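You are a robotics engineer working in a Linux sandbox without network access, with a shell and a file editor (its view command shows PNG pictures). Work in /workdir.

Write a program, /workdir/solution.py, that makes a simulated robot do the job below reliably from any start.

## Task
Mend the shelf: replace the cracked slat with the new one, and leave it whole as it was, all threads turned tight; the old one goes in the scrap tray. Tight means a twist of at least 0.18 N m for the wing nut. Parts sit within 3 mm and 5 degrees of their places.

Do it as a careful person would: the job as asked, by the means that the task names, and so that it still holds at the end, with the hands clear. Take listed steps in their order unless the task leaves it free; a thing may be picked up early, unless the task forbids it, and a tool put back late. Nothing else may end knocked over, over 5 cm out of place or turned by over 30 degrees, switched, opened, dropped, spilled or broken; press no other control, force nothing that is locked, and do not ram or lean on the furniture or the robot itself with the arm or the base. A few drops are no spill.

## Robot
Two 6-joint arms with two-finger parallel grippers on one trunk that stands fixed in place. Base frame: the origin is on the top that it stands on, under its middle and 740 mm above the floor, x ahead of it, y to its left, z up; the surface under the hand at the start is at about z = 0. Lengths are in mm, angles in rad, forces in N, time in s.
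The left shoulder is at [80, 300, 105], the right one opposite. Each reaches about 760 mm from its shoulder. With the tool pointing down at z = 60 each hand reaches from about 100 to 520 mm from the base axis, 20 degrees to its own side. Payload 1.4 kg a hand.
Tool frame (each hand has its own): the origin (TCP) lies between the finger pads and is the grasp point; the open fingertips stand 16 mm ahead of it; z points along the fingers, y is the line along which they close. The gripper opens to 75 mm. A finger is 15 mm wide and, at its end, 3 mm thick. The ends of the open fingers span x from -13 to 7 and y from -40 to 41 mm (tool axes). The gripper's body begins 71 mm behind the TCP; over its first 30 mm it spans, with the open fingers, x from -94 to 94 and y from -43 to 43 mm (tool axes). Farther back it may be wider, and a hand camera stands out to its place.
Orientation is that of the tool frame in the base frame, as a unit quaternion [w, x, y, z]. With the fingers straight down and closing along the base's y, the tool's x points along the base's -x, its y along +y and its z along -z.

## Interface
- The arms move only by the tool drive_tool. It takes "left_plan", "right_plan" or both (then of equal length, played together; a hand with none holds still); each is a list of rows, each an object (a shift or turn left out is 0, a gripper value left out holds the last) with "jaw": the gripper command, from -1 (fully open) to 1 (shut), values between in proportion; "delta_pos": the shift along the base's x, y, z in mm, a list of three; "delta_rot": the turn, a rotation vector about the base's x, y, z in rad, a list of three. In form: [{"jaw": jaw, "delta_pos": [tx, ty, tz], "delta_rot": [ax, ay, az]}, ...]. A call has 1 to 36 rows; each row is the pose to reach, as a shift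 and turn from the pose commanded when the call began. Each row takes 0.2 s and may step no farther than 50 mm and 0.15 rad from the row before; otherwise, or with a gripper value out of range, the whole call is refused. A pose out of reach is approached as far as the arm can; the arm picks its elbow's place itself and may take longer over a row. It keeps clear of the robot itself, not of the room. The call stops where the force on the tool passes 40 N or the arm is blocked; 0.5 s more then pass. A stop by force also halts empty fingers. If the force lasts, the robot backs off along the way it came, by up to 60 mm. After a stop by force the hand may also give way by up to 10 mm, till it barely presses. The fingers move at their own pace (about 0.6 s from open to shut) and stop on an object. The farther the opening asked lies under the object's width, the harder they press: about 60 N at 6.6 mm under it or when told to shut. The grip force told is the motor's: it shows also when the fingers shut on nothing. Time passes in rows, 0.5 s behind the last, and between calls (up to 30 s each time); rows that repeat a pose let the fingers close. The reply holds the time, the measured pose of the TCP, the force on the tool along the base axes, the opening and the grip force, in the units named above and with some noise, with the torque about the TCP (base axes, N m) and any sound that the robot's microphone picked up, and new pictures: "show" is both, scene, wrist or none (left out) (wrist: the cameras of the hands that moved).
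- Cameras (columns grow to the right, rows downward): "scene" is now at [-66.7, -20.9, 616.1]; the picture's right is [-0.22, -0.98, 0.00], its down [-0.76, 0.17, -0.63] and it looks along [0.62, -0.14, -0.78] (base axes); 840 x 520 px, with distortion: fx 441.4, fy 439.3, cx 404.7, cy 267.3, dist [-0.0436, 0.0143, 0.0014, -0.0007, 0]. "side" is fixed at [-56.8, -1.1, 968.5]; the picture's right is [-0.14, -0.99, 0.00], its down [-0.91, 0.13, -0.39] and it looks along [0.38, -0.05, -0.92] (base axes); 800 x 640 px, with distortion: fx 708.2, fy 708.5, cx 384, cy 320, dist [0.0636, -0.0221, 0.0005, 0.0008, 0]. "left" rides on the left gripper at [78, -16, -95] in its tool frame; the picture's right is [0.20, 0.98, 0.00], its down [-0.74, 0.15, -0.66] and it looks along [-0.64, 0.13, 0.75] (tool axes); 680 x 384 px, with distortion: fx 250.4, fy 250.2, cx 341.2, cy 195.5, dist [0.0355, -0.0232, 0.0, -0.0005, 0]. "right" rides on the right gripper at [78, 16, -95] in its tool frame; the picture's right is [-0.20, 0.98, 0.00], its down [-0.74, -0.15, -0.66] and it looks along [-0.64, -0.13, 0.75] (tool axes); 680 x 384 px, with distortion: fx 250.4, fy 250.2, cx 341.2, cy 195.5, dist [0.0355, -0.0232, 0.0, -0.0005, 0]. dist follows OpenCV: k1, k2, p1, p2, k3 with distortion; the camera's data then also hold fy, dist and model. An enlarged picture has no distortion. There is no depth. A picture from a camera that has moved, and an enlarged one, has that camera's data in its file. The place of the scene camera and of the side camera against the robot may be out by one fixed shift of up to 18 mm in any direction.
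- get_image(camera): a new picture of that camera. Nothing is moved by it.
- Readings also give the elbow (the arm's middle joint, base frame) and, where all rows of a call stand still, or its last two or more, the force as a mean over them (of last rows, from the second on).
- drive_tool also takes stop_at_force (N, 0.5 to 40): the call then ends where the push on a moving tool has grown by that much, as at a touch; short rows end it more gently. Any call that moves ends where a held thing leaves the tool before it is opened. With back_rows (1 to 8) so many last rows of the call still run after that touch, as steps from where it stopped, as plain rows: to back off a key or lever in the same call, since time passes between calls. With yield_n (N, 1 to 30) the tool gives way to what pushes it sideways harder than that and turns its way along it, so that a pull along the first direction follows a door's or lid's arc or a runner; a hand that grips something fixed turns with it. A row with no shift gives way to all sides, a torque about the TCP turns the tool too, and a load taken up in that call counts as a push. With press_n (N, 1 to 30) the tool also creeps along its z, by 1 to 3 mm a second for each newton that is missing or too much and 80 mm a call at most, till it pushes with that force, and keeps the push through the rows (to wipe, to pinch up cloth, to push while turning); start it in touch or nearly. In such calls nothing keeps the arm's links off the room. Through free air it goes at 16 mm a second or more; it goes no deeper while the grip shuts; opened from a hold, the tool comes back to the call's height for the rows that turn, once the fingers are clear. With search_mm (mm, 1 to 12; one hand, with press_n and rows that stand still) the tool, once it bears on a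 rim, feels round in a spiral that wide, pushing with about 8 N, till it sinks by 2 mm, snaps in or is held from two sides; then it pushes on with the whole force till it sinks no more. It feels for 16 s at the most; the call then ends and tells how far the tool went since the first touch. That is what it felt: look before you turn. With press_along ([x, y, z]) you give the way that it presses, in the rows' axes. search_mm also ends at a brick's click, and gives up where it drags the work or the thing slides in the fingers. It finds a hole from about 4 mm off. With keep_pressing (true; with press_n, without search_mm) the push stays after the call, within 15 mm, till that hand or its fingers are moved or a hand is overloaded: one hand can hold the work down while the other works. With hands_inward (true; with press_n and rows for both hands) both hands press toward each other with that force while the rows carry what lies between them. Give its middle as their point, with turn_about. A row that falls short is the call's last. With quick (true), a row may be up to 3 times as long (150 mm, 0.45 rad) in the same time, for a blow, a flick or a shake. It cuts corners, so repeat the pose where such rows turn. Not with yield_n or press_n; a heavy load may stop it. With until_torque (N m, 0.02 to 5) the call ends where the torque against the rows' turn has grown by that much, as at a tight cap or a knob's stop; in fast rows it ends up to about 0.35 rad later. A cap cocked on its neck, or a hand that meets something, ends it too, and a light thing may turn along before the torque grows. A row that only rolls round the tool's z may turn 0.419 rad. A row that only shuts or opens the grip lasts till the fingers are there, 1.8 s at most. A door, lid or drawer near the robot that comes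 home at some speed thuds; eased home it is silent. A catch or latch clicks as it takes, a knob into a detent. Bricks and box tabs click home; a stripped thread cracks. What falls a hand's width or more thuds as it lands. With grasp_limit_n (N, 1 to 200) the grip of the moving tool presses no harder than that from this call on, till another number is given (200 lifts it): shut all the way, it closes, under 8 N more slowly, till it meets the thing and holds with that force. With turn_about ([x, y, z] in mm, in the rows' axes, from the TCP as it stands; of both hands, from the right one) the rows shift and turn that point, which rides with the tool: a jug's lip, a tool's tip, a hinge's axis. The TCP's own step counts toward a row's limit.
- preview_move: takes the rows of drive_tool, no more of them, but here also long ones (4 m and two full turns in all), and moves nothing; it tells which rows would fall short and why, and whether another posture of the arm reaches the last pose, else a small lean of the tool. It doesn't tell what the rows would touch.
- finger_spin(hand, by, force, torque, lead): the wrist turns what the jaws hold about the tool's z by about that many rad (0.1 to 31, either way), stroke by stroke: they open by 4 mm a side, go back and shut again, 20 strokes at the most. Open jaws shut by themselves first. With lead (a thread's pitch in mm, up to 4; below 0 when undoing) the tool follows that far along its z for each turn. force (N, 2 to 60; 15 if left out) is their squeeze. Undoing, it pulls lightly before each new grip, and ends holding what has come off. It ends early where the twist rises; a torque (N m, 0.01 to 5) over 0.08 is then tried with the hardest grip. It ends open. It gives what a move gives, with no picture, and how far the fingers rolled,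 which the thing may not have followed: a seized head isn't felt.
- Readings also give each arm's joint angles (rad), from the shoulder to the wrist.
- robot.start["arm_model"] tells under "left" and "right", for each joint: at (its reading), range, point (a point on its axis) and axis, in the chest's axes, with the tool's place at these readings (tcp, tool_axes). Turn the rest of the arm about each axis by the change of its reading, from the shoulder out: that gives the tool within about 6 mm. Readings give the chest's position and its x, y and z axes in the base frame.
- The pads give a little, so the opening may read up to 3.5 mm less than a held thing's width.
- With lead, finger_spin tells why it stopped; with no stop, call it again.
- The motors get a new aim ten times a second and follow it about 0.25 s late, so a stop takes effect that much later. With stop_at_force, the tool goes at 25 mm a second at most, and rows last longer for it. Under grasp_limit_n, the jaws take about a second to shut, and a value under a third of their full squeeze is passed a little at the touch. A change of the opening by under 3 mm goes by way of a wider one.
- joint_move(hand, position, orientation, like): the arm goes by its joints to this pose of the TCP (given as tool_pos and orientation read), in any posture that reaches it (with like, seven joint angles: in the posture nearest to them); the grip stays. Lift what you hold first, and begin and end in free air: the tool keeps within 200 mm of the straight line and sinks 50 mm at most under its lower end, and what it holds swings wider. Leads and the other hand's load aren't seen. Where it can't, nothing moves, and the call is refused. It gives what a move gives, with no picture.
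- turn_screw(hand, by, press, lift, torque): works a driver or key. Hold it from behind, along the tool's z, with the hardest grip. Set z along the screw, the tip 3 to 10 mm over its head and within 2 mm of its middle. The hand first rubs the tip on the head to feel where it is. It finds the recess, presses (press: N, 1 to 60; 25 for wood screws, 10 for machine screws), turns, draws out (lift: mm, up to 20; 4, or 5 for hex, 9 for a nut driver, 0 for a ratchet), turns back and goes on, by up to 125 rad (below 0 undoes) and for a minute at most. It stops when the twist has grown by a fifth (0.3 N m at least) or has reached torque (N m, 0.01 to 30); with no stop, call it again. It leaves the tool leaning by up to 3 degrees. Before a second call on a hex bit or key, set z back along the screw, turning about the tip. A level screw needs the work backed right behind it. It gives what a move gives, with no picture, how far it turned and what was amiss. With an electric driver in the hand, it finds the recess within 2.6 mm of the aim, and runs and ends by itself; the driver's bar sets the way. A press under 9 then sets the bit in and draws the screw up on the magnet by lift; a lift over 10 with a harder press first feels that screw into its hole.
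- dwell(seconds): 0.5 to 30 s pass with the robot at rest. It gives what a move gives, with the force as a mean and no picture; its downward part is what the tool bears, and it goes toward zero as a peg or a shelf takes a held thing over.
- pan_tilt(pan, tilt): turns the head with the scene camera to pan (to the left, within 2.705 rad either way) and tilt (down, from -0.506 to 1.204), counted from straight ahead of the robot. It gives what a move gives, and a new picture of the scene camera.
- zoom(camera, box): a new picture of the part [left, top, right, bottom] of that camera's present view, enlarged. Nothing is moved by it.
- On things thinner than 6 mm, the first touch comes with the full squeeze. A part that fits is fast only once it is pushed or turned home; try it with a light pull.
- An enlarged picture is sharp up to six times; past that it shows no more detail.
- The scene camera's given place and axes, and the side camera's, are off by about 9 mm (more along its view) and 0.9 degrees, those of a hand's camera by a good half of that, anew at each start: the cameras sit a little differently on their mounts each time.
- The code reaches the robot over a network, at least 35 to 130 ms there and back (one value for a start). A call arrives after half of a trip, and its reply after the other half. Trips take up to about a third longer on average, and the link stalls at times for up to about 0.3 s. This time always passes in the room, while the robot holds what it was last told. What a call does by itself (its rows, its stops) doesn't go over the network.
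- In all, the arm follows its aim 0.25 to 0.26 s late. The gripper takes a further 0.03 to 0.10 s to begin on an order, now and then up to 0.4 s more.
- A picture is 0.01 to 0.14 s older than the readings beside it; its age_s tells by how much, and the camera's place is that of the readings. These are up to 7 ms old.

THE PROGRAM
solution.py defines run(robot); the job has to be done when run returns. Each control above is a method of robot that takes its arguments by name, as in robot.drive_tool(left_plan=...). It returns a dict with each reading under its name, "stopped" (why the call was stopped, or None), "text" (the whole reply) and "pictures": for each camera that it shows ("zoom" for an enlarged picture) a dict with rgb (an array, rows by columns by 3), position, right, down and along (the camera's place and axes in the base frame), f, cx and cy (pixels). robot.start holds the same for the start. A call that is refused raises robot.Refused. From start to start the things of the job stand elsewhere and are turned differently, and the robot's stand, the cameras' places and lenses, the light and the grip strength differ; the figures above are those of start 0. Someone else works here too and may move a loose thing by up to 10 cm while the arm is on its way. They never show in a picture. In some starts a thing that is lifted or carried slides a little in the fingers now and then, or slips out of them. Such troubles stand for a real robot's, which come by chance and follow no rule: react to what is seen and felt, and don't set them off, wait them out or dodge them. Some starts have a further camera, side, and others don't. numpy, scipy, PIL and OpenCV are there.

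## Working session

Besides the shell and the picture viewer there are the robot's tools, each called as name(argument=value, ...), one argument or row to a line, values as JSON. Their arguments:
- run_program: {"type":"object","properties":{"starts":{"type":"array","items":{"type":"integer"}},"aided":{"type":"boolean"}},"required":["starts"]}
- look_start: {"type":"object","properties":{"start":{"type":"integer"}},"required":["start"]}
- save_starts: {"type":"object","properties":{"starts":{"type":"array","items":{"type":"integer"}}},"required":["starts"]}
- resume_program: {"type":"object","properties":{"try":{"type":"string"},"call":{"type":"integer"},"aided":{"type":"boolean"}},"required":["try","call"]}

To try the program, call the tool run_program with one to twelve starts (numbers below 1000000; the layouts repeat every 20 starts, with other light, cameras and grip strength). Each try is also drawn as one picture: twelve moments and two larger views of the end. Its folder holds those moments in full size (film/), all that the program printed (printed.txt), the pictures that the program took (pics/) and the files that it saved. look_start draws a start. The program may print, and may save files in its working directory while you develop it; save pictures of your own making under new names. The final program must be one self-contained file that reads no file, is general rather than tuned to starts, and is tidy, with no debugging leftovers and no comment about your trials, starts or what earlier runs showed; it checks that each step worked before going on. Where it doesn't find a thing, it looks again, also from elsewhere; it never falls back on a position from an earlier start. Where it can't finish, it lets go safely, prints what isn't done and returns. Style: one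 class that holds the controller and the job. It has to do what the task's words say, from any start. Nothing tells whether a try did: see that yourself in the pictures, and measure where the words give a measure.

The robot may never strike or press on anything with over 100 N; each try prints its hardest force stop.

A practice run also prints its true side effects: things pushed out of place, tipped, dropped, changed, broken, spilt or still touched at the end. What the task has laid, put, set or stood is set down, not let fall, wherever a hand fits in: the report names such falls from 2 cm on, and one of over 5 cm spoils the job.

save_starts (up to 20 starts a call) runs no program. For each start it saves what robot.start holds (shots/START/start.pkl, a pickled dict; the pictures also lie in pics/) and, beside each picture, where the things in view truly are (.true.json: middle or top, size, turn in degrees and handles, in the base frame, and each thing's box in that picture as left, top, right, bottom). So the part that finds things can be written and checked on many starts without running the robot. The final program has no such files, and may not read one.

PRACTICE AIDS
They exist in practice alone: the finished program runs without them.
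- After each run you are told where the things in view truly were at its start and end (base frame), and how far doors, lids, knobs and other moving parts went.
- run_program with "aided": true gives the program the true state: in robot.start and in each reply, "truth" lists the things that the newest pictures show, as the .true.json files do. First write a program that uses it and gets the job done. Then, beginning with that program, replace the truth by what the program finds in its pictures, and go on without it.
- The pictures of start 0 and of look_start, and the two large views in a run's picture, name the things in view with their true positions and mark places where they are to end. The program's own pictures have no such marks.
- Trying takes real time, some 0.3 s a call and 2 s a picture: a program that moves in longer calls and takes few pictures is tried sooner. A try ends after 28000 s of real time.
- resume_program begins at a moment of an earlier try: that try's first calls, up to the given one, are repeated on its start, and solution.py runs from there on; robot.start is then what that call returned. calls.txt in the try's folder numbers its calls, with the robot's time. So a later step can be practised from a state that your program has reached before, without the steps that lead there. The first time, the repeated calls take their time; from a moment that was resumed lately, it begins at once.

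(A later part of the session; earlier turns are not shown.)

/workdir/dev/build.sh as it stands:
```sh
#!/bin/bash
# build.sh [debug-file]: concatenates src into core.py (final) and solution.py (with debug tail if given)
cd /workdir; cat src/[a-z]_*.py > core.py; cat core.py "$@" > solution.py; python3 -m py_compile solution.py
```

```bash
cd /workdir; for s in 128 113 116 133; do echo == $s; grep -B8 SETBACK runs/018_start$s/log.txt | cut -c1-190 | tail -40; done
```

```text
== 128
334 883s      fit v103 batten True 0.78/87 0.66/70 0.65/74 [-96.9 2.1 76.1 y-0.2 t1.0] true [-97.   2.  73.] y0 t1
334 883s    < hoist None [-96.9 2.1 76.1 y-0.2 t1.0] true [-97.   2.  73.] y0 t1 gap 27.7 F [ 1.   0.  -2.4] Tz -0.04
336 889s      look v104 l x1.0 True 0.65/471 [-1.  -0.5  0.2  0.1  0.2 -0.3]
336 889s      fit v104 batten True 0.91/132 [-241.7 0.4 79.3 y-0.3 t0.7] true [-242.    0.   76.] y0 t1
336 889s    < carry None [-241.7 0.4 79.3 y-0.3 t0.7] true [-242.    0.   76.] y0 t1 gap 27.7 F [-1.3 -0.8 -0.3] Tz 0.03
337 893s    < reach None [ 0.2  0.   1.6 -0.2 -0.  -0.2]
338 895s    < ease None [ 0.6 -2.1  6.  -0.9 -0.1 -0.1][-239.4 -2.4 8.7 y-0.1 t0.9] true [-239.   -1.    0.] y0 t0 gap 27.4 F [-0.9  1.6  3.5] Tz -0.04
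339 898s    < ease None [ 0.1 -2.4 12.8 -0.9 -0.2 -0.1][-239.8 -2.7 8.5 y-0.1 t1.0] true [-239.   -1.    0.] y0 t0 gap 27.4 F [-0.5  2.3 10.4] Tz -0.04
339 898s   !! SETBACK in place the batten does not go down (gap 27.4)
--
411 1073s     look v126 r x1.0 True 0.52/261 [ 0.  -0.6 -0.3 -0.   0.  -0.1]
411 1073s     fit v126 slat True 0.76/80 0.76/79 [-194.1 -242.9 -0.2 y7.6 t0.2] true [-195. -242.    0.] y8 t0
412 1075s    < grasp None [-194.1 -242.9 -0.2 y7.6 t0.2] true [-195. -242.    0.] y8 t0 gap 43.0 F [ 1.7  0.1 -0.3] Tz -0.01
413 1078s     < ease None [-1.4 -0.4 -1.7 -0.4  0.2 -0.1][-195.8 -242.5 12.1 y7.6 t0.1] true [-197. -242.   12.] y8 t0 gap 43.0 F [-0.6  0.7 -0.4] Tz 0.01
414 1078s      look v127 r x1.0 True 0.57/297 [-0.3  0.2 -0.1  0.  -0.   0.1]
414 1078s    < lifts True [-196.1 -242.3 12.1 y7.7 t0.1] true [-197. -242.   12.] y8 t0 gap 43.0 F [-0.6  0.7 -0.4] Tz 0.01
414 1078s   > place right
415 1078s    !! drive_tool stopped in row 9 (right hand): the held thing left the tool; the commanded pose is now the measured one []
415 1081s    !! SETBACK in hoist the slat slipped out of the fingers (gap 0.0)
--
426 1114s    < grasp None [-197.1 -243.4 -0.1 y6.7 t0.2] true [-197. -243.    0.] y7 t0 gap 43.3 F [-0.5  0.8 -0.4] Tz 0.00
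427 1117s     < ease None [-2.5 -1.5 -0.8 -0.5  0.4 -0.1][-199.9 -244.3 13.1 y6.5 t0.5] true [-199. -244.   12.] y7 t1 gap 43.3 F [ 2.3  0.5 -1.5] Tz 0.07
428 1117s      look v131 r x1.0 True 0.67/284 [-0.5 -0.4 -0.3 -0.  -0.   0. ]
428 1117s    < lifts True [-200.3 -244.7 12.8 y6.5 t0.5] true [-199. -244.   12.] y7 t1 gap 43.3 F [ 2.3  0.5 -1.5] Tz 0.07
428 1117s   > place right
430 1120s      look v132 r x1.0 True 0.60/339 [ 0.5  0.4  0.4  0.  -0.1 -0. ]
430 1120s      fit v132 slat True 0.89/80 0.88/83 0.88/82 [-189.1 -241.6 78.0 y6.4 t31.8] true [-194. -242.   22.] y6 t31
430 1120s    < hoist None [-189.1 -241.6 78.0 y6.4 t31.8] true [-194. -242.   22.] y6 t31 gap 42.8 F [-1.9 -1.6 -6.1] Tz -0.03
430 1120s   !! SETBACK in place the slat has turned in the fingers (gap 42.8)
== 113
501 1282s     look v149 r x1.0 True 0.46/342 0.46/341 [ 0.2  0.   0.1 -0.  -0.  -0. ]
501 1282s     fit v149 batten True 0.74/80 0.71/80 0.69/78 [-93.8 0.9 43.6 y0.2 t1.3] true [-94.  -2.  43.] y0 t1
502 1290s    < jiggle None [-93.6 0.7 43.6 y-0.0 t2.0] true [-94.  -2.  43.] y0 t1 gap 27.7 F [-1.  -1.8  1. ] Tz -0.01
503 1292s    < ease None [ 2.5  5.2  8.8  1.6 -1.2  0.2][-93.8 0.9 43.5 y-0.0 t2.0] true [-94.  -2.  43.] y0 t1 gap 27.7 F [-0.4  0.   3.9] Tz -0.02
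504 1292s     look v150 r x1.0 True 0.47/358 0.45/353 [-0.1  0.4  0.1 -0.   0.   0. ]
504 1292s     fit v150 batten True 0.70/76 0.65/77 0.63/73 [-93.8 0.8 43.3 y0.0 t1.0] true [-94.  -2.  43.] y0 t1
505 1301s    < jiggle None [-93.3 0.9 43.5 y-0.1 t2.1] true [-94.  -2.  43.] y0 t1 gap 27.7 F [-0.8  0.   0.3] Tz -0.02
506 1303s    < ease None [ 3.1  5.4  8.5  1.8 -1.1  0.2][-93.3 0.9 43.2 y0.0 t2.2] true [-94.  -2.  42.] y0 t1 gap 27.7 F [-1.7 -0.9  2.4] Tz -0.02
506 1303s   !! SETBACK in place the batten does not go in (gap 27.7)
--
613 1539s     fit v192 collar True 0.86/85 [-93.6 -0.2 46.2 y0.0 t0.6] true [-93.  -2.  46.] y0 t0
613 1539s == checkpoint 19
613 1539s  > fasten wing nut
613 1539s   > set_aside wing nut
613 1539s   > start_nut wing nut
613 1539s    > pick wing nut
616 1551s      look v193 r x1.0 False 0.00/0 0.00/0 [ 1.1 -0.3 -0.4 -0.  -0.1  0.1]
617 1551s      fit v194 wing nut False 0.00/0 0.00/0 [-88.1 -349.7 2.2 y-0.2 t0.4] true [ -75. -414.    0.] y-1 t0
617 1551s    !! SETBACK in pick the wing nut is not where it was (gap 30.5)
== 116
398 991s     fit v121 cracked slat True 0.53/42 0.58/52 [0.2 -33.3 19.9 y-0.1 t0.0] true [  1. -33.  20.] y0 t0
399 995s    < reach None [ 0.6 -0.4 -0.8  0.1 -0.1  0.1]
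400 997s    < grasp None [0.2 -33.3 19.9 y-0.1 t0.0] true [  1. -34.  20.] y0 t0 gap 43.1 F [0.6 0.1 0.4] Tz -0.01
401 1000s     < ease None [-1.2  1.4 -3.8  0.2  0.2 -0.1][-1.1 -32.0 30.1 y-0.3 t0.4] true [ -1. -33.  29.] y0 t1 gap 43.1 F [ 3.6 -5.2  0.4] Tz 0.04
402 1000s      look v122 l x1.0 True 0.51/443 [-0.1 -0.2  0.  -0.   0.  -0.1]
402 1000s    < lifts True [-1.3 -32.2 30.2 y-0.4 t0.4] true [ -1. -33.  29.] y0 t1 gap 43.1 F [ 3.6 -5.2  0.4] Tz 0.04
402 1000s   > place left
403 1000s    !! drive_tool stopped in row 9 (left hand): the held thing left the tool; the commanded pose is now the measured one []
403 1003s    !! SETBACK in hoist the cracked slat slipped out of the fingers (gap 0.1)
--
421 1062s      look v128 l x1.0 True 0.74/401 [ 0.3  0.2  0.4 -0.  -0.1  0. ]
421 1062s      fit v128 cracked slat False 0.41/34 0.40/35 0.39/35 [-2.8 -29.5 86.7 y-1.4 t2.0] true [ -3. -30.  86.] y0 t3
421 1062s    < hoist None [-2.8 -29.5 86.7 y-1.4 t2.0] true [ -3. -30.  86.] y0 t3 gap 43.5 F [-4.8  7.3 -4.2] Tz -0.01
423 1069s      look v129 l x1.0 False 0.75/60 [-0.2 -0.3 -0.6 -0.   0.1  0.1]
423 1069s      fit v129 cracked slat True 0.87/78 0.83/70 0.70/35 [6.7 379.2 86.1 y1.2 t3.1] true [  3. 380.  82.] y2 t3
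423 1069s    < carry None [6.7 379.2 86.1 y1.2 t3.1] true [  3. 380.  82.] y2 t3 gap 43.5 F [-0.3 -0.9 -0.4] Tz 0.01
424 1069s     look v130 l x1.0 True 0.77/61 [ 0.4  0.6  0.1  0.  -0.   0.1]
424 1069s     on_table 0.42 [10.0 380.0 0.0 y0.0 t0.0]
424 1069s   !! SETBACK in place the cracked slat cannot reach its place in this grip (gap 43.5)
== 133
```

```bash
cd /workdir; dev/build.sh; wc -l solution.py; sed -n 1,420p solution.py
```

```text
1752 solution.py
"""Replaces the cracked slat of a slatted shelf.

Lengths are in mm.  Poses are 4 x 4 matrices in the shelf's own frame: the origin is on the table
under its middle, x runs along the slats away from the robot, y along the battens to the left.
"""
from itertools import chain, combinations, islice, product
from types import SimpleNamespace

import cv2
import numpy as np
from numpy.linalg import inv, norm
from scipy.optimize import linprog
from scipy.spatial import ConvexHull
from scipy.spatial.transform import Rotation


# ---------------------------------------------------------------- poses

def rot(vector):
    return Rotation.from_rotvec(vector).as_matrix()


def rotvec(matrix):
    return Rotation.from_matrix(matrix).as_rotvec()


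def rot_z(angle):
    return rot([0, 0, angle])


def pose(position=(0, 0, 0), axes=np.eye(3)):
    matrix = np.eye(4)
    matrix[:3, :3], matrix[:3, 3] = axes, position
    return matrix


def apply(matrix, points):
    return np.asarray(points, float) @ matrix[:3, :3].T + matrix[:3, 3]


def nudged(matrix, step):
    """The pose shifted by step[:3] and turned about its own origin by step[3:]."""
    return pose(matrix[:3, 3] + step[:3], rot(step[3:]) @ matrix[:3, :3])


def step_between(start, end):
    return np.r_[end[:3, 3] - start[:3, 3], rotvec(end[:3, :3] @ start[:3, :3].T)]


def raised(matrix, height):
    return pose((0, 0, height)) @ matrix


def yaw_of(matrix):
    return np.arctan2(matrix[1, 0] - matrix[0, 1], matrix[0, 0] + matrix[1, 1])


def tilt_of(matrix):
    return np.arccos(np.clip(matrix[2, 2], -1, 1))


def levelled(matrix, height=0.0):
    return pose((*matrix[:2, 3], height), rot_z(yaw_of(matrix)))


def pivoted(matrix, point, turn):
    """The pose turned about a point by a rotation vector."""
    return pose(point, rot(turn)) @ pose(-point) @ matrix


def wrap(angle, period=2 * np.pi):
    return (angle + period / 2) % period - period / 2


def unit(vectors):
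    return vectors / (norm(vectors, axis=-1, keepdims=True) + 1e-12)


def spread(shift, degrees, axes=np.eye(3)):
    """Covariance of a pose from its standard deviations along and about the given axes."""
    sigma = np.r_[np.broadcast_to(shift, 3), np.radians(np.broadcast_to(degrees, 3))]
    turn = np.kron(np.eye(2), axes)
    return turn @ np.diag(sigma ** 2) @ turn.T


# ---------------------------------------------------------------- shapes

def solid(corners, colour):
    """A convex solid: its face planes, and a point on every millimetre of its edges."""
    corners = np.array(corners, float)
    hull = ConvexHull(corners)
    planes = []
    for plane in hull.equations:
        if all(plane[:3] @ known[:3] < 1 - 1e-9 for known in planes):
            planes.append(plane)
    planes = np.array(planes)
    on_face = np.abs(corners @ planes[:, :3].T + planes[:, 3]) < 1e-4
    points, tangents, faces, numbers = [], [], [], []
    for a, b in combinations(hull.vertices, 2):
        shared = np.flatnonzero(on_face[a] & on_face[b])
        if len(shared) >= 2:
            edge = corners[b] - corners[a]
            count = max(1, int(norm(edge)))
            points.append(corners[a] + np.outer((np.arange(count) + 0.5) / count, edge))
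            tangents.append(np.tile(unit(edge), (count, 1)))
            faces.append(np.tile(shared[:2], (count, 1)))
            numbers.append(np.arange(count) - count // 2)
    faces = np.vstack(faces)
    return SimpleNamespace(
        planes=planes, points=np.vstack(points), tangents=np.vstack(tangents), faces=faces,
        numbers=np.concatenate(numbers), colour=np.array(colour, float), shiny=colour is STEEL,
        sharp=(planes[faces[:, 0], :3] * planes[faces[:, 1], :3]).sum(1) < 0.6,
        low=corners.min(0), high=corners.max(0))


def block(xs, ys, zs, colour):
    return solid(list(product(xs, ys, zs)), colour)


def drum(x, y, radius, zs, colour, sides=24):
    angles = np.arange(sides) * 2 * np.pi / sides
    return solid([(x + radius * np.cos(a), y + radius * np.sin(a), z) for a in angles for z in zs], colour)


def body(shape, where, **facts):
    return SimpleNamespace(shape=shape, pose=where, **facts)


def sized_body(shape, where, **facts):
    """A body with points on its edges, and its size: half its length, half its width and its height."""
    return body(shape, where, size=np.max([piece.high for piece in shape], axis=0),
                points=np.vstack([piece.points[::3] for piece in shape]), **facts)


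def underside(thing, where):
    return apply(where, thing.points)[:, 2].min()


def distance_to(things, points):
    """The least level distance from the points to the ground that the things cover."""
    beyond = [np.abs(apply(inv(levelled(thing.pose)), points)[:, :2]) - thing.size[:2] for thing in things]
    return norm(np.maximum(beyond, 0), axis=2).min()


GREY, SHADE, BLACK, STEEL, RED = (135, 138, 133), (95, 97, 93), (42, 42, 42), (150, 148, 142), (175, 50, 42)
PINE, OLD_PINE, BEECH, WALNUT, OAK = (200, 155, 88), (138, 126, 100), (180, 120, 70), (112, 62, 44), (160, 118, 64)
SIDES = (-1, 1)

STUD_X, DOWEL_Y, SLAT_YS = 94.0, 138.0, (-99.0, -33.0, 33.0, 99.0)
TRAY_Z, POCKET_Z, RAIL_Z, DOWEL_Z, BATTEN_Z, COLLAR_Z, STUD_Z = 4.0, 20.0, 32.0, 42.0, 46.0, 54.0, 63.0
THREAD_Z, PITCH = 61.4, 1.25
BACK_X, RIGHT_Y, ZENITH = 140.0, -530.0, np.array([0, 0, 1e5])


def frame_shape():
    shape = []
    walls = np.r_[-160, np.add.outer(SLAT_YS, (-22.6, 22.6)).ravel(), 160].reshape(-1, 2)
    for s in SIDES:
        shape += [block((s * 80, s * 110), (-160, 160), (0, POCKET_Z), WALNUT),
                  block((s * 104, s * 110), (-160, 160), (POCKET_Z, RAIL_Z), WALNUT),
                  block((-80, 80), (s * 140, s * 160), (0, RAIL_Z), WALNUT),
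                  block((s * 111, s * 129), (-70, 70), (0, 12), OAK),
                  block((-50, 50), (s * 161, s * 179), (0, 12), OAK),
                  drum(s * STUD_X, 0, 4, (RAIL_Z, STUD_Z), STEEL, 16)]
        shape += [block((s * 80, s * 104), ys, (POCKET_Z, RAIL_Z), WALNUT) for ys in walls]
        shape += [drum(s * STUD_X, t * DOWEL_Y, 3, (RAIL_Z, DOWEL_Z), PINE, 12) for t in SIDES]
    return shape


def nut_shape():
    outline = [(7.2, 1.5), (13, 3.2), (20.5, 12.3), (20.5, 18.2), (17, 21.2), (12.3, 20.3), (7.2, 11.3)]
    wings = [solid([(x, s * y, z) for x in (-1.6, 1.6) for y, z in outline], STEEL) for s in SIDES]
    return [drum(0, 0, 8.4, (0, 11.2), STEEL), drum(0, 0, 4.35, (11, 11.25), STEEL, 16)] + wings


def finger_shape(side):
    """A finger of the shut gripper; each section gives z, then the span in x and the span in y."""
    sections = [(16, (-5.5, 4.2), (0.8, 2.4)), (13.2, (-6.5, 7), (0, 2.85)), (-12.5, (-26, 6.9), (0.45, 7.4)),
                (-48, (-58.8, 7.6), (3, 21.8)), (-60, (-67, 6.5), (3.2, 24))]
    rings = [[(x, side * y, z) for x in xs for y in ys] for z, xs, ys in sections]
    return [solid(a + b, BLACK) for a, b in zip(rings, rings[1:])]


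TABLE = [block((-900, 900), (-900, 900), (-10, 0), GREY), block((-80, 80), (-140, 140), (-1, 0.02), SHADE)]
FRAME = frame_shape()
SLAT = [block((-103.5, 103.5), (-22, 22), (0, 12), PINE)]
OLD_SLAT = [block((-103.5, 103.5), (-22, 22), (0, 12), OLD_PINE)]
BATTEN = [block((-14, 14), (-152, 152), (0, 14), BEECH)] + [
    drum(0, y, radius, (13, 14.05), np.multiply(BEECH, 0.35), 16) for y, radius in ((-DOWEL_Y, 3.8), (0, 4.8), (DOWEL_Y, 3.8))]
COLLAR = [drum(0, 0, 12, (0, 8), BLACK, 32)]
NUT = nut_shape()
TRAY = [block((-132, 132), (-57, 57), (0, TRAY_Z), RED)] + [wall for s in SIDES for wall in (
    block((-125, 125), (s * 57, s * 60), (0, 35), RED), block((s * 132, s * 135), (-50, 50), (0, 35), RED))]
FINGERS = {side: finger_shape(side) for side in SIDES}
PALM = [block((-90, 4), (-45, 45), (-90, -60), BLACK)]
HOUSING = [block((-94, 94), (-45, 45), (-110, -71), BLACK)]
LEAFLET = [solid([(x, s * 230, z) for x, z in ((-105, 0), (105, 0), (105, 280)) for s in SIDES], GREY)]
POST = [drum(0, 0, 56, (0, 600), BLACK, 8)]
MOUNT = [block((-38, 38), (-103, 103), (0, 4), BLACK), drum(0, 0, 42, (0, 150), BLACK, 8)]
LINK = [drum(0, 0, 36, (-30, 30), BLACK, 8)]


def cast(eye, rays, bodies):
    """What each ray meets first: its distance, its shaded colour and the body's number."""
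    depth, owner = np.full(len(rays), np.inf), np.full(len(rays), -1)
    colour = np.tile(np.array(GREY, float), (len(rays), 1))
    for number, thing in enumerate(bodies):
        origin, local = apply(inv(thing.pose), eye), rays @ thing.pose[:3, :3] + 1e-12
        for part in thing.shape:
            low, high = (part.low - origin) / local, (part.high - origin) / local
            enter = np.minimum(low, high).max(1)
            near = np.flatnonzero((enter <= np.maximum(low, high).min(1)) & (enter < depth))
            slope = local[near] @ part.planes[:, :3].T + 1e-15
            reach = -(part.planes[:, :3] @ origin + part.planes[:, 3]) / slope
            entries = np.where(slope < 0, reach, -np.inf)
            enter, face = entries.max(1), entries.argmax(1)
            met = (enter > 0) & (enter < np.where(slope > 0, reach, np.inf).min(1)) & (enter < depth[near])
            upward = part.planes[face[met], :3] @ thing.pose[2, :3]
            depth[near[met]], owner[near[met]] = enter[met], number
            colour[near[met]] = np.outer(0.58 + 0.42 * np.maximum(upward, 0), part.colour)
    return depth, colour, owner


# ---------------------------------------------------------------- pictures

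def view_of(picture):
    """A picture with its lens, and the camera's pose as the robot tells it."""
    left, _, right = np.linalg.svd(np.column_stack([picture[axis] for axis in ("right", "down", "along")]))
    rgb = np.asarray(picture["rgb"], np.float32)
    return SimpleNamespace(
        rgb=cv2.GaussianBlur(rgb, (0, 0), 0.8), pose=pose(picture["position"], left @ right),
        focal=np.array([picture["f"], picture.get("fy", picture["f"])]), dist=picture.get("dist"),
        centre=np.array([picture["cx"], picture["cy"]]), size=np.array(rgb.shape[1::-1]))


def project(view, points):
    local = (np.asarray(points, float) - view.pose[:3, 3]) @ view.pose[:3, :3]
    depth = np.maximum(local[..., 2], 1.0)
    x, y = local[..., 0] / depth, local[..., 1] / depth
    if view.dist is not None:
        k1, k2, p1, p2, k3 = view.dist
        r2 = np.minimum(x * x + y * y, 3.0)
        gain = 1 + r2 * (k1 + r2 * (k2 + r2 * k3)) + np.clip(2 * p1 * y + 2 * p2 * x, -0.1, 0.1)
        x, y = x * gain + p2 * r2, y * gain + p1 * r2
    return np.stack([x, y], -1) * view.focal + view.centre


def rays_through(view, pixels):
    flat = (np.asarray(pixels, float).reshape(-1, 2) - view.centre) / view.focal
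    if view.dist is not None and len(flat):
        flat = cv2.undistortPoints(flat[:, None], np.eye(3), np.asarray(view.dist, float))[:, 0]
    return unit(np.c_[flat, np.ones(len(flat))]) @ view.pose[:3, :3].T


def normals(view, points, tangents):
    """The directions in the picture across edges that run through the points along the tangents."""
    return unit(project(view, points + 0.1 * tangents) - project(view, points))[..., ::-1] * (-1, 1)


def blur_scale(view, point):
    """By what factor a near or enlarged view widens the small misses of a model at a point."""
    return max(1.0, round(0.8 * view.focal[0] / norm(point - view.pose[:3, 3])) / 2)


def in_picture(view, pixels, margin=3):
    return ((pixels > margin) & (pixels < view.size - 1 - margin)).all(-1)


def sample(image, pixels):
    pixels = np.clip(pixels, -1e4, 1e4).astype(np.float32)
    return cv2.remap(image, pixels[..., 0], pixels[..., 1], cv2.INTER_LINEAR, borderMode=cv2.BORDER_REPLICATE)


def tint(rgb):
    """Warmth, redness and (weighted less) brightness, on a log scale so that the light cancels out."""
    r, g, b = np.moveaxis(np.log(np.asarray(rgb, np.float32) + 8), -1, 0)
    return np.stack([r - b, 1.5 * (r - g) - 0.5 * (r - b), 0.15 * (r + g + b)], -1)


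def hue(rgb):
    return tint(rgb)[..., :2] * (1, 1.7)


def visible_edges(view, subjects, others, spacing=6.0):
    """Points on the subjects' edges that show in the view, with their tangents and expected contrast.

    Steel mirrors what is round it, so its contrast is not known: it is given as zero.
    """
    eye, rows = view.pose[:3, 3], []
    for thing in subjects:
        origin = apply(inv(thing.pose), eye)
        for part in thing.shape:
            facing = (part.planes[:, :3] @ origin + part.planes[:, 3] > 0)[part.faces].sum(1)
            shown = (facing == 1) | ((facing == 2) & part.sharp)
            rows.append((apply(thing.pose, part.points[shown]), part.tangents[shown] @ thing.pose[:3, :3].T,
                         part.numbers[shown], np.full(shown.sum(), part.shiny)))
    points, tangents, numbers, shiny = (np.concatenate(column) for column in zip(*rows))
    pixels = project(view, points)
    along = project(view, points + tangents) - pixels
    stride = 2 ** np.clip(np.round(np.log2(spacing / (norm(along, axis=1) + 1e-6))), 0, 6).astype(int)
    keep = in_picture(view, pixels) & (numbers % stride == 0) & ((points - eye) @ view.pose[:3, 2] > 20)
    points, tangents, pixels, shiny = points[keep], tangents[keep], pixels[keep], shiny[keep]
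    across = unit(along[keep])[:, ::-1] * (-1, 1)
    rays = np.vstack([unit(points - eye), rays_through(view, pixels + 1.5 * across), rays_through(view, pixels - 1.5 * across)])
    depth, colour, _ = cast(eye, rays, subjects + others)
    _, ahead, behind = np.split(tint(colour), 3)
    contrast = (ahead - behind) * ~shiny[:, None]
    keep = (depth[:len(points)] > norm(points - eye, axis=1) - np.where(shiny, 0.03, 0.7)) & (shiny | (norm(contrast, axis=1) > 0.12))
    return points[keep], tangents[keep], contrast[keep]


def clearness(contrast):
    """How surely edges of that contrast show in a picture."""
    return np.where(contrast.any(1), np.minimum(norm(contrast, axis=1), 0.7), 0.4)


def change_along(change, contrast):
    """The part of each change of tint that goes the expected way."""
    return np.where(contrast.any(-1), (change * unit(contrast)).sum(-1), norm(change, axis=-1))


def match_edges(view, pixels, across, contrast, reach):
    """How far across each expected edge the picture has one of that kind, and whether it has any."""
    offsets = np.arange(-2 * reach - 6, 2 * reach + 7) / 2
    strip = sample(view.rgb, pixels[:, None] + offsets[:, None] * across[:, None])
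    tints = tint(strip)
    change, offsets = tints[:, 2:] - tints[:, :-2], offsets[1:-1]
    likeness = np.maximum(change_along(unit(change), contrast[:, None]), 0)
    strength = norm(change, axis=2) * likeness ** 2
    slope = norm(strip[:, 2:] - strip[:, :-2], axis=2)
    peak = (slope >= np.roll(slope, 1, 1)) & (slope > np.roll(slope, -1, 1)) & (np.abs(offsets) <= reach)
    score = peak * np.sqrt(strength) * np.exp(-0.7 * (offsets / reach) ** 2)
    row, best = np.arange(len(pixels)), np.clip(score.argmax(1), 1, len(offsets) - 2)
    before, at, after = slope[row, best - 1], slope[row, best], slope[row, best + 1]
    fraction = np.clip(0.5 * (before - after) / (before - 2 * at + after - 1e-6), -0.5, 0.5)
    return offsets[best] + 0.5 * fraction, peak[row, best] & (strength[row, best] > 0.025) & (at > 3)


def fit_edges(view, subjects, others, pivot, prior, start=np.zeros(6), reaches=(8, 5, 3, 2), spacing=6.0):
    """The rigid step about the pivot that lays the subjects' edges on those of the picture.

    With it come the share of all edges that agree, and the share of those that run across the length.
    """
    move = nudged(pose(pivot), start) @ pose(-pivot)
    points, tangents, contrast = visible_edges(view, [body(s.shape, move @ s.pose) for s in subjects], others, spacing)
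    if len(points) < 8:
        return SimpleNamespace(step=np.zeros(6), information=np.zeros((6, 6)), share=0.0, ends=0.0, count=0)
    arms, tangents = apply(inv(move), points) - pivot, tangents @ move[:3, :3]
    step, stiffness = start.copy(), inv(prior)
    for reach in reaches:
        points = pivot + step[:3] + arms @ rot(step[3:]).T
        pixels, across = project(view, points), normals(view, points, tangents @ rot(step[3:]).T)
        offset, found = match_edges(view, pixels, across, contrast, reach)
        targets = pixels + offset[:, None] * across
        by_shift = np.stack([((project(view, points + 0.01 * e) - pixels) * across).sum(1) / 0.01 for e in np.eye(3)], 1)
        slopes = np.c_[by_shift, np.cross(points - pivot - step[:3], by_shift)]
        for scale in reach * np.array([0.6, 0.4, 0.3, 0.25, 0.25]):
            miss = ((targets - project(view, pivot + step[:3] + arms @ rot(step[3:]).T)) * across).sum(1)
            weight = found / (1 + (miss / scale) ** 2) ** 1.5 / (2 * scale) ** 2
            information = (slopes * weight[:, None]).T @ slopes
            step = step + np.linalg.solve(information + stiffness, slopes.T @ (weight * miss) - stiffness @ step)
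    agree = found & (np.abs(miss) < 0.5 * reaches[-1])
    weight, lengthwise = clearness(contrast) ** 2, np.linalg.svd(tangents, full_matrices=False)[2][0]
    crosswise = weight * (np.abs(tangents @ lengthwise) < 0.6)
    return SimpleNamespace(step=step, information=information, count=int(agree.sum()),
                           share=agree @ weight / weight.sum(), ends=agree @ crosswise / (crosswise.sum() + 0.5))


def search_edges(view, subjects, others, pivot, prior, tries=900):
    """Likely steps of the subjects within a wide prior, best first, found by an annealed random search."""
    points, tangents, contrast = visible_edges(view, subjects, others)
    if len(points) < 8:
        return [np.zeros(6)]
    chance, root = np.random.default_rng(0), np.linalg.cholesky(prior)
    chosen = np.argsort(-clearness(contrast) * chance.uniform(0.2, 1, len(points)))[:350]
    arms, tangents, contrast = points[chosen] - pivot, tangents[chosen], contrast[chosen]
    tints, best = tint(view.rgb), np.zeros((1, 6))
    for width, span in ((1.1, 9), (0.45, 7), (0.25, 5), (0.14, 3.5), (0.08, 2.5), (0.04, 2)):
        count = tries * (3 if len(best) == 1 else 1)
        draws = best[chance.integers(len(best), size=count)] + width * chance.normal(size=(count, 6))
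        draws[:len(best)] = best
        steps = draws @ root.T
        turns = rot(steps[:, 3:]).transpose(0, 2, 1)
        moved = pivot + steps[:, None, :3] + arms @ turns
        pixels, across = project(view, moved), span * normals(view, moved, tangents @ turns)
        blurred = cv2.GaussianBlur(tints, (0, 0), span / 2)
        change = change_along(sample(blurred, pixels + across) - sample(blurred, pixels - across), contrast)
        match = np.where(in_picture(view, pixels), np.tanh(change / 0.25), 0.3).mean(1)
        ranked = draws[np.argsort(0.002 * (draws ** 2).sum(1) - match)[:150]]
        crowded = np.tril(norm(ranked[:, None] - ranked, axis=2) < 3 * width, -1).sum(1)
        best = ranked[crowded < 3][:24]
    return list(best[:12:4] @ root.T)


def best_fit(view, subjects, others, pivot, prior, wide):
    """Fits the subjects' edges, after a search of the whole prior if it is wide."""
    starts = search_edges(view, subjects, others, pivot, prior) if wide else [np.zeros(6)]
    scale = blur_scale(view, pivot)
    fits = [fit_edges(view, subjects, others, pivot, prior, start, scale * np.array([10, 6, 4, 3])) for start in starts]
    rough = max(fits, key=lambda fit: fit.count * fit.share)
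    return fit_edges(view, subjects, others, pivot, prior, rough.step, scale * np.array([4, 3, 2.5]))


def fit_shape(view, shape, guess, others, prior, wide=False):
    """Fits one shape near a guessed pose."""
    fit = best_fit(view, [body(shape, guess)], others, guess[:3, 3], prior, wide)
    fit.pose = nudged(guess, fit.step)
    return fit


def ends_agree(view, part, where, others):
    """Whether the colour changes as it should across each end of a long part that is in the view."""
    half, axis, eye = part.size.max(), part.size.argmax(), view.pose[:3, 3]
    local = np.tile((7, 7, part.size[2]), (4, 1))
    local[:, axis] = np.outer(SIDES, (half - 14, half + 16)).ravel()
    points = apply(where, local)
    pixels = project(view, points).reshape(2, 2, 2)
    colours = sample(view.rgb, pixels), cast(eye, unit(points - eye), [body(part.shape, where)] + others)[1].reshape(2, 2, 3)
    seen, expected = (np.diff(hue(pairs), axis=1)[in_picture(view, pixels).all(1), 0] for pairs in colours)
    contrast = norm(expected, axis=1)
```

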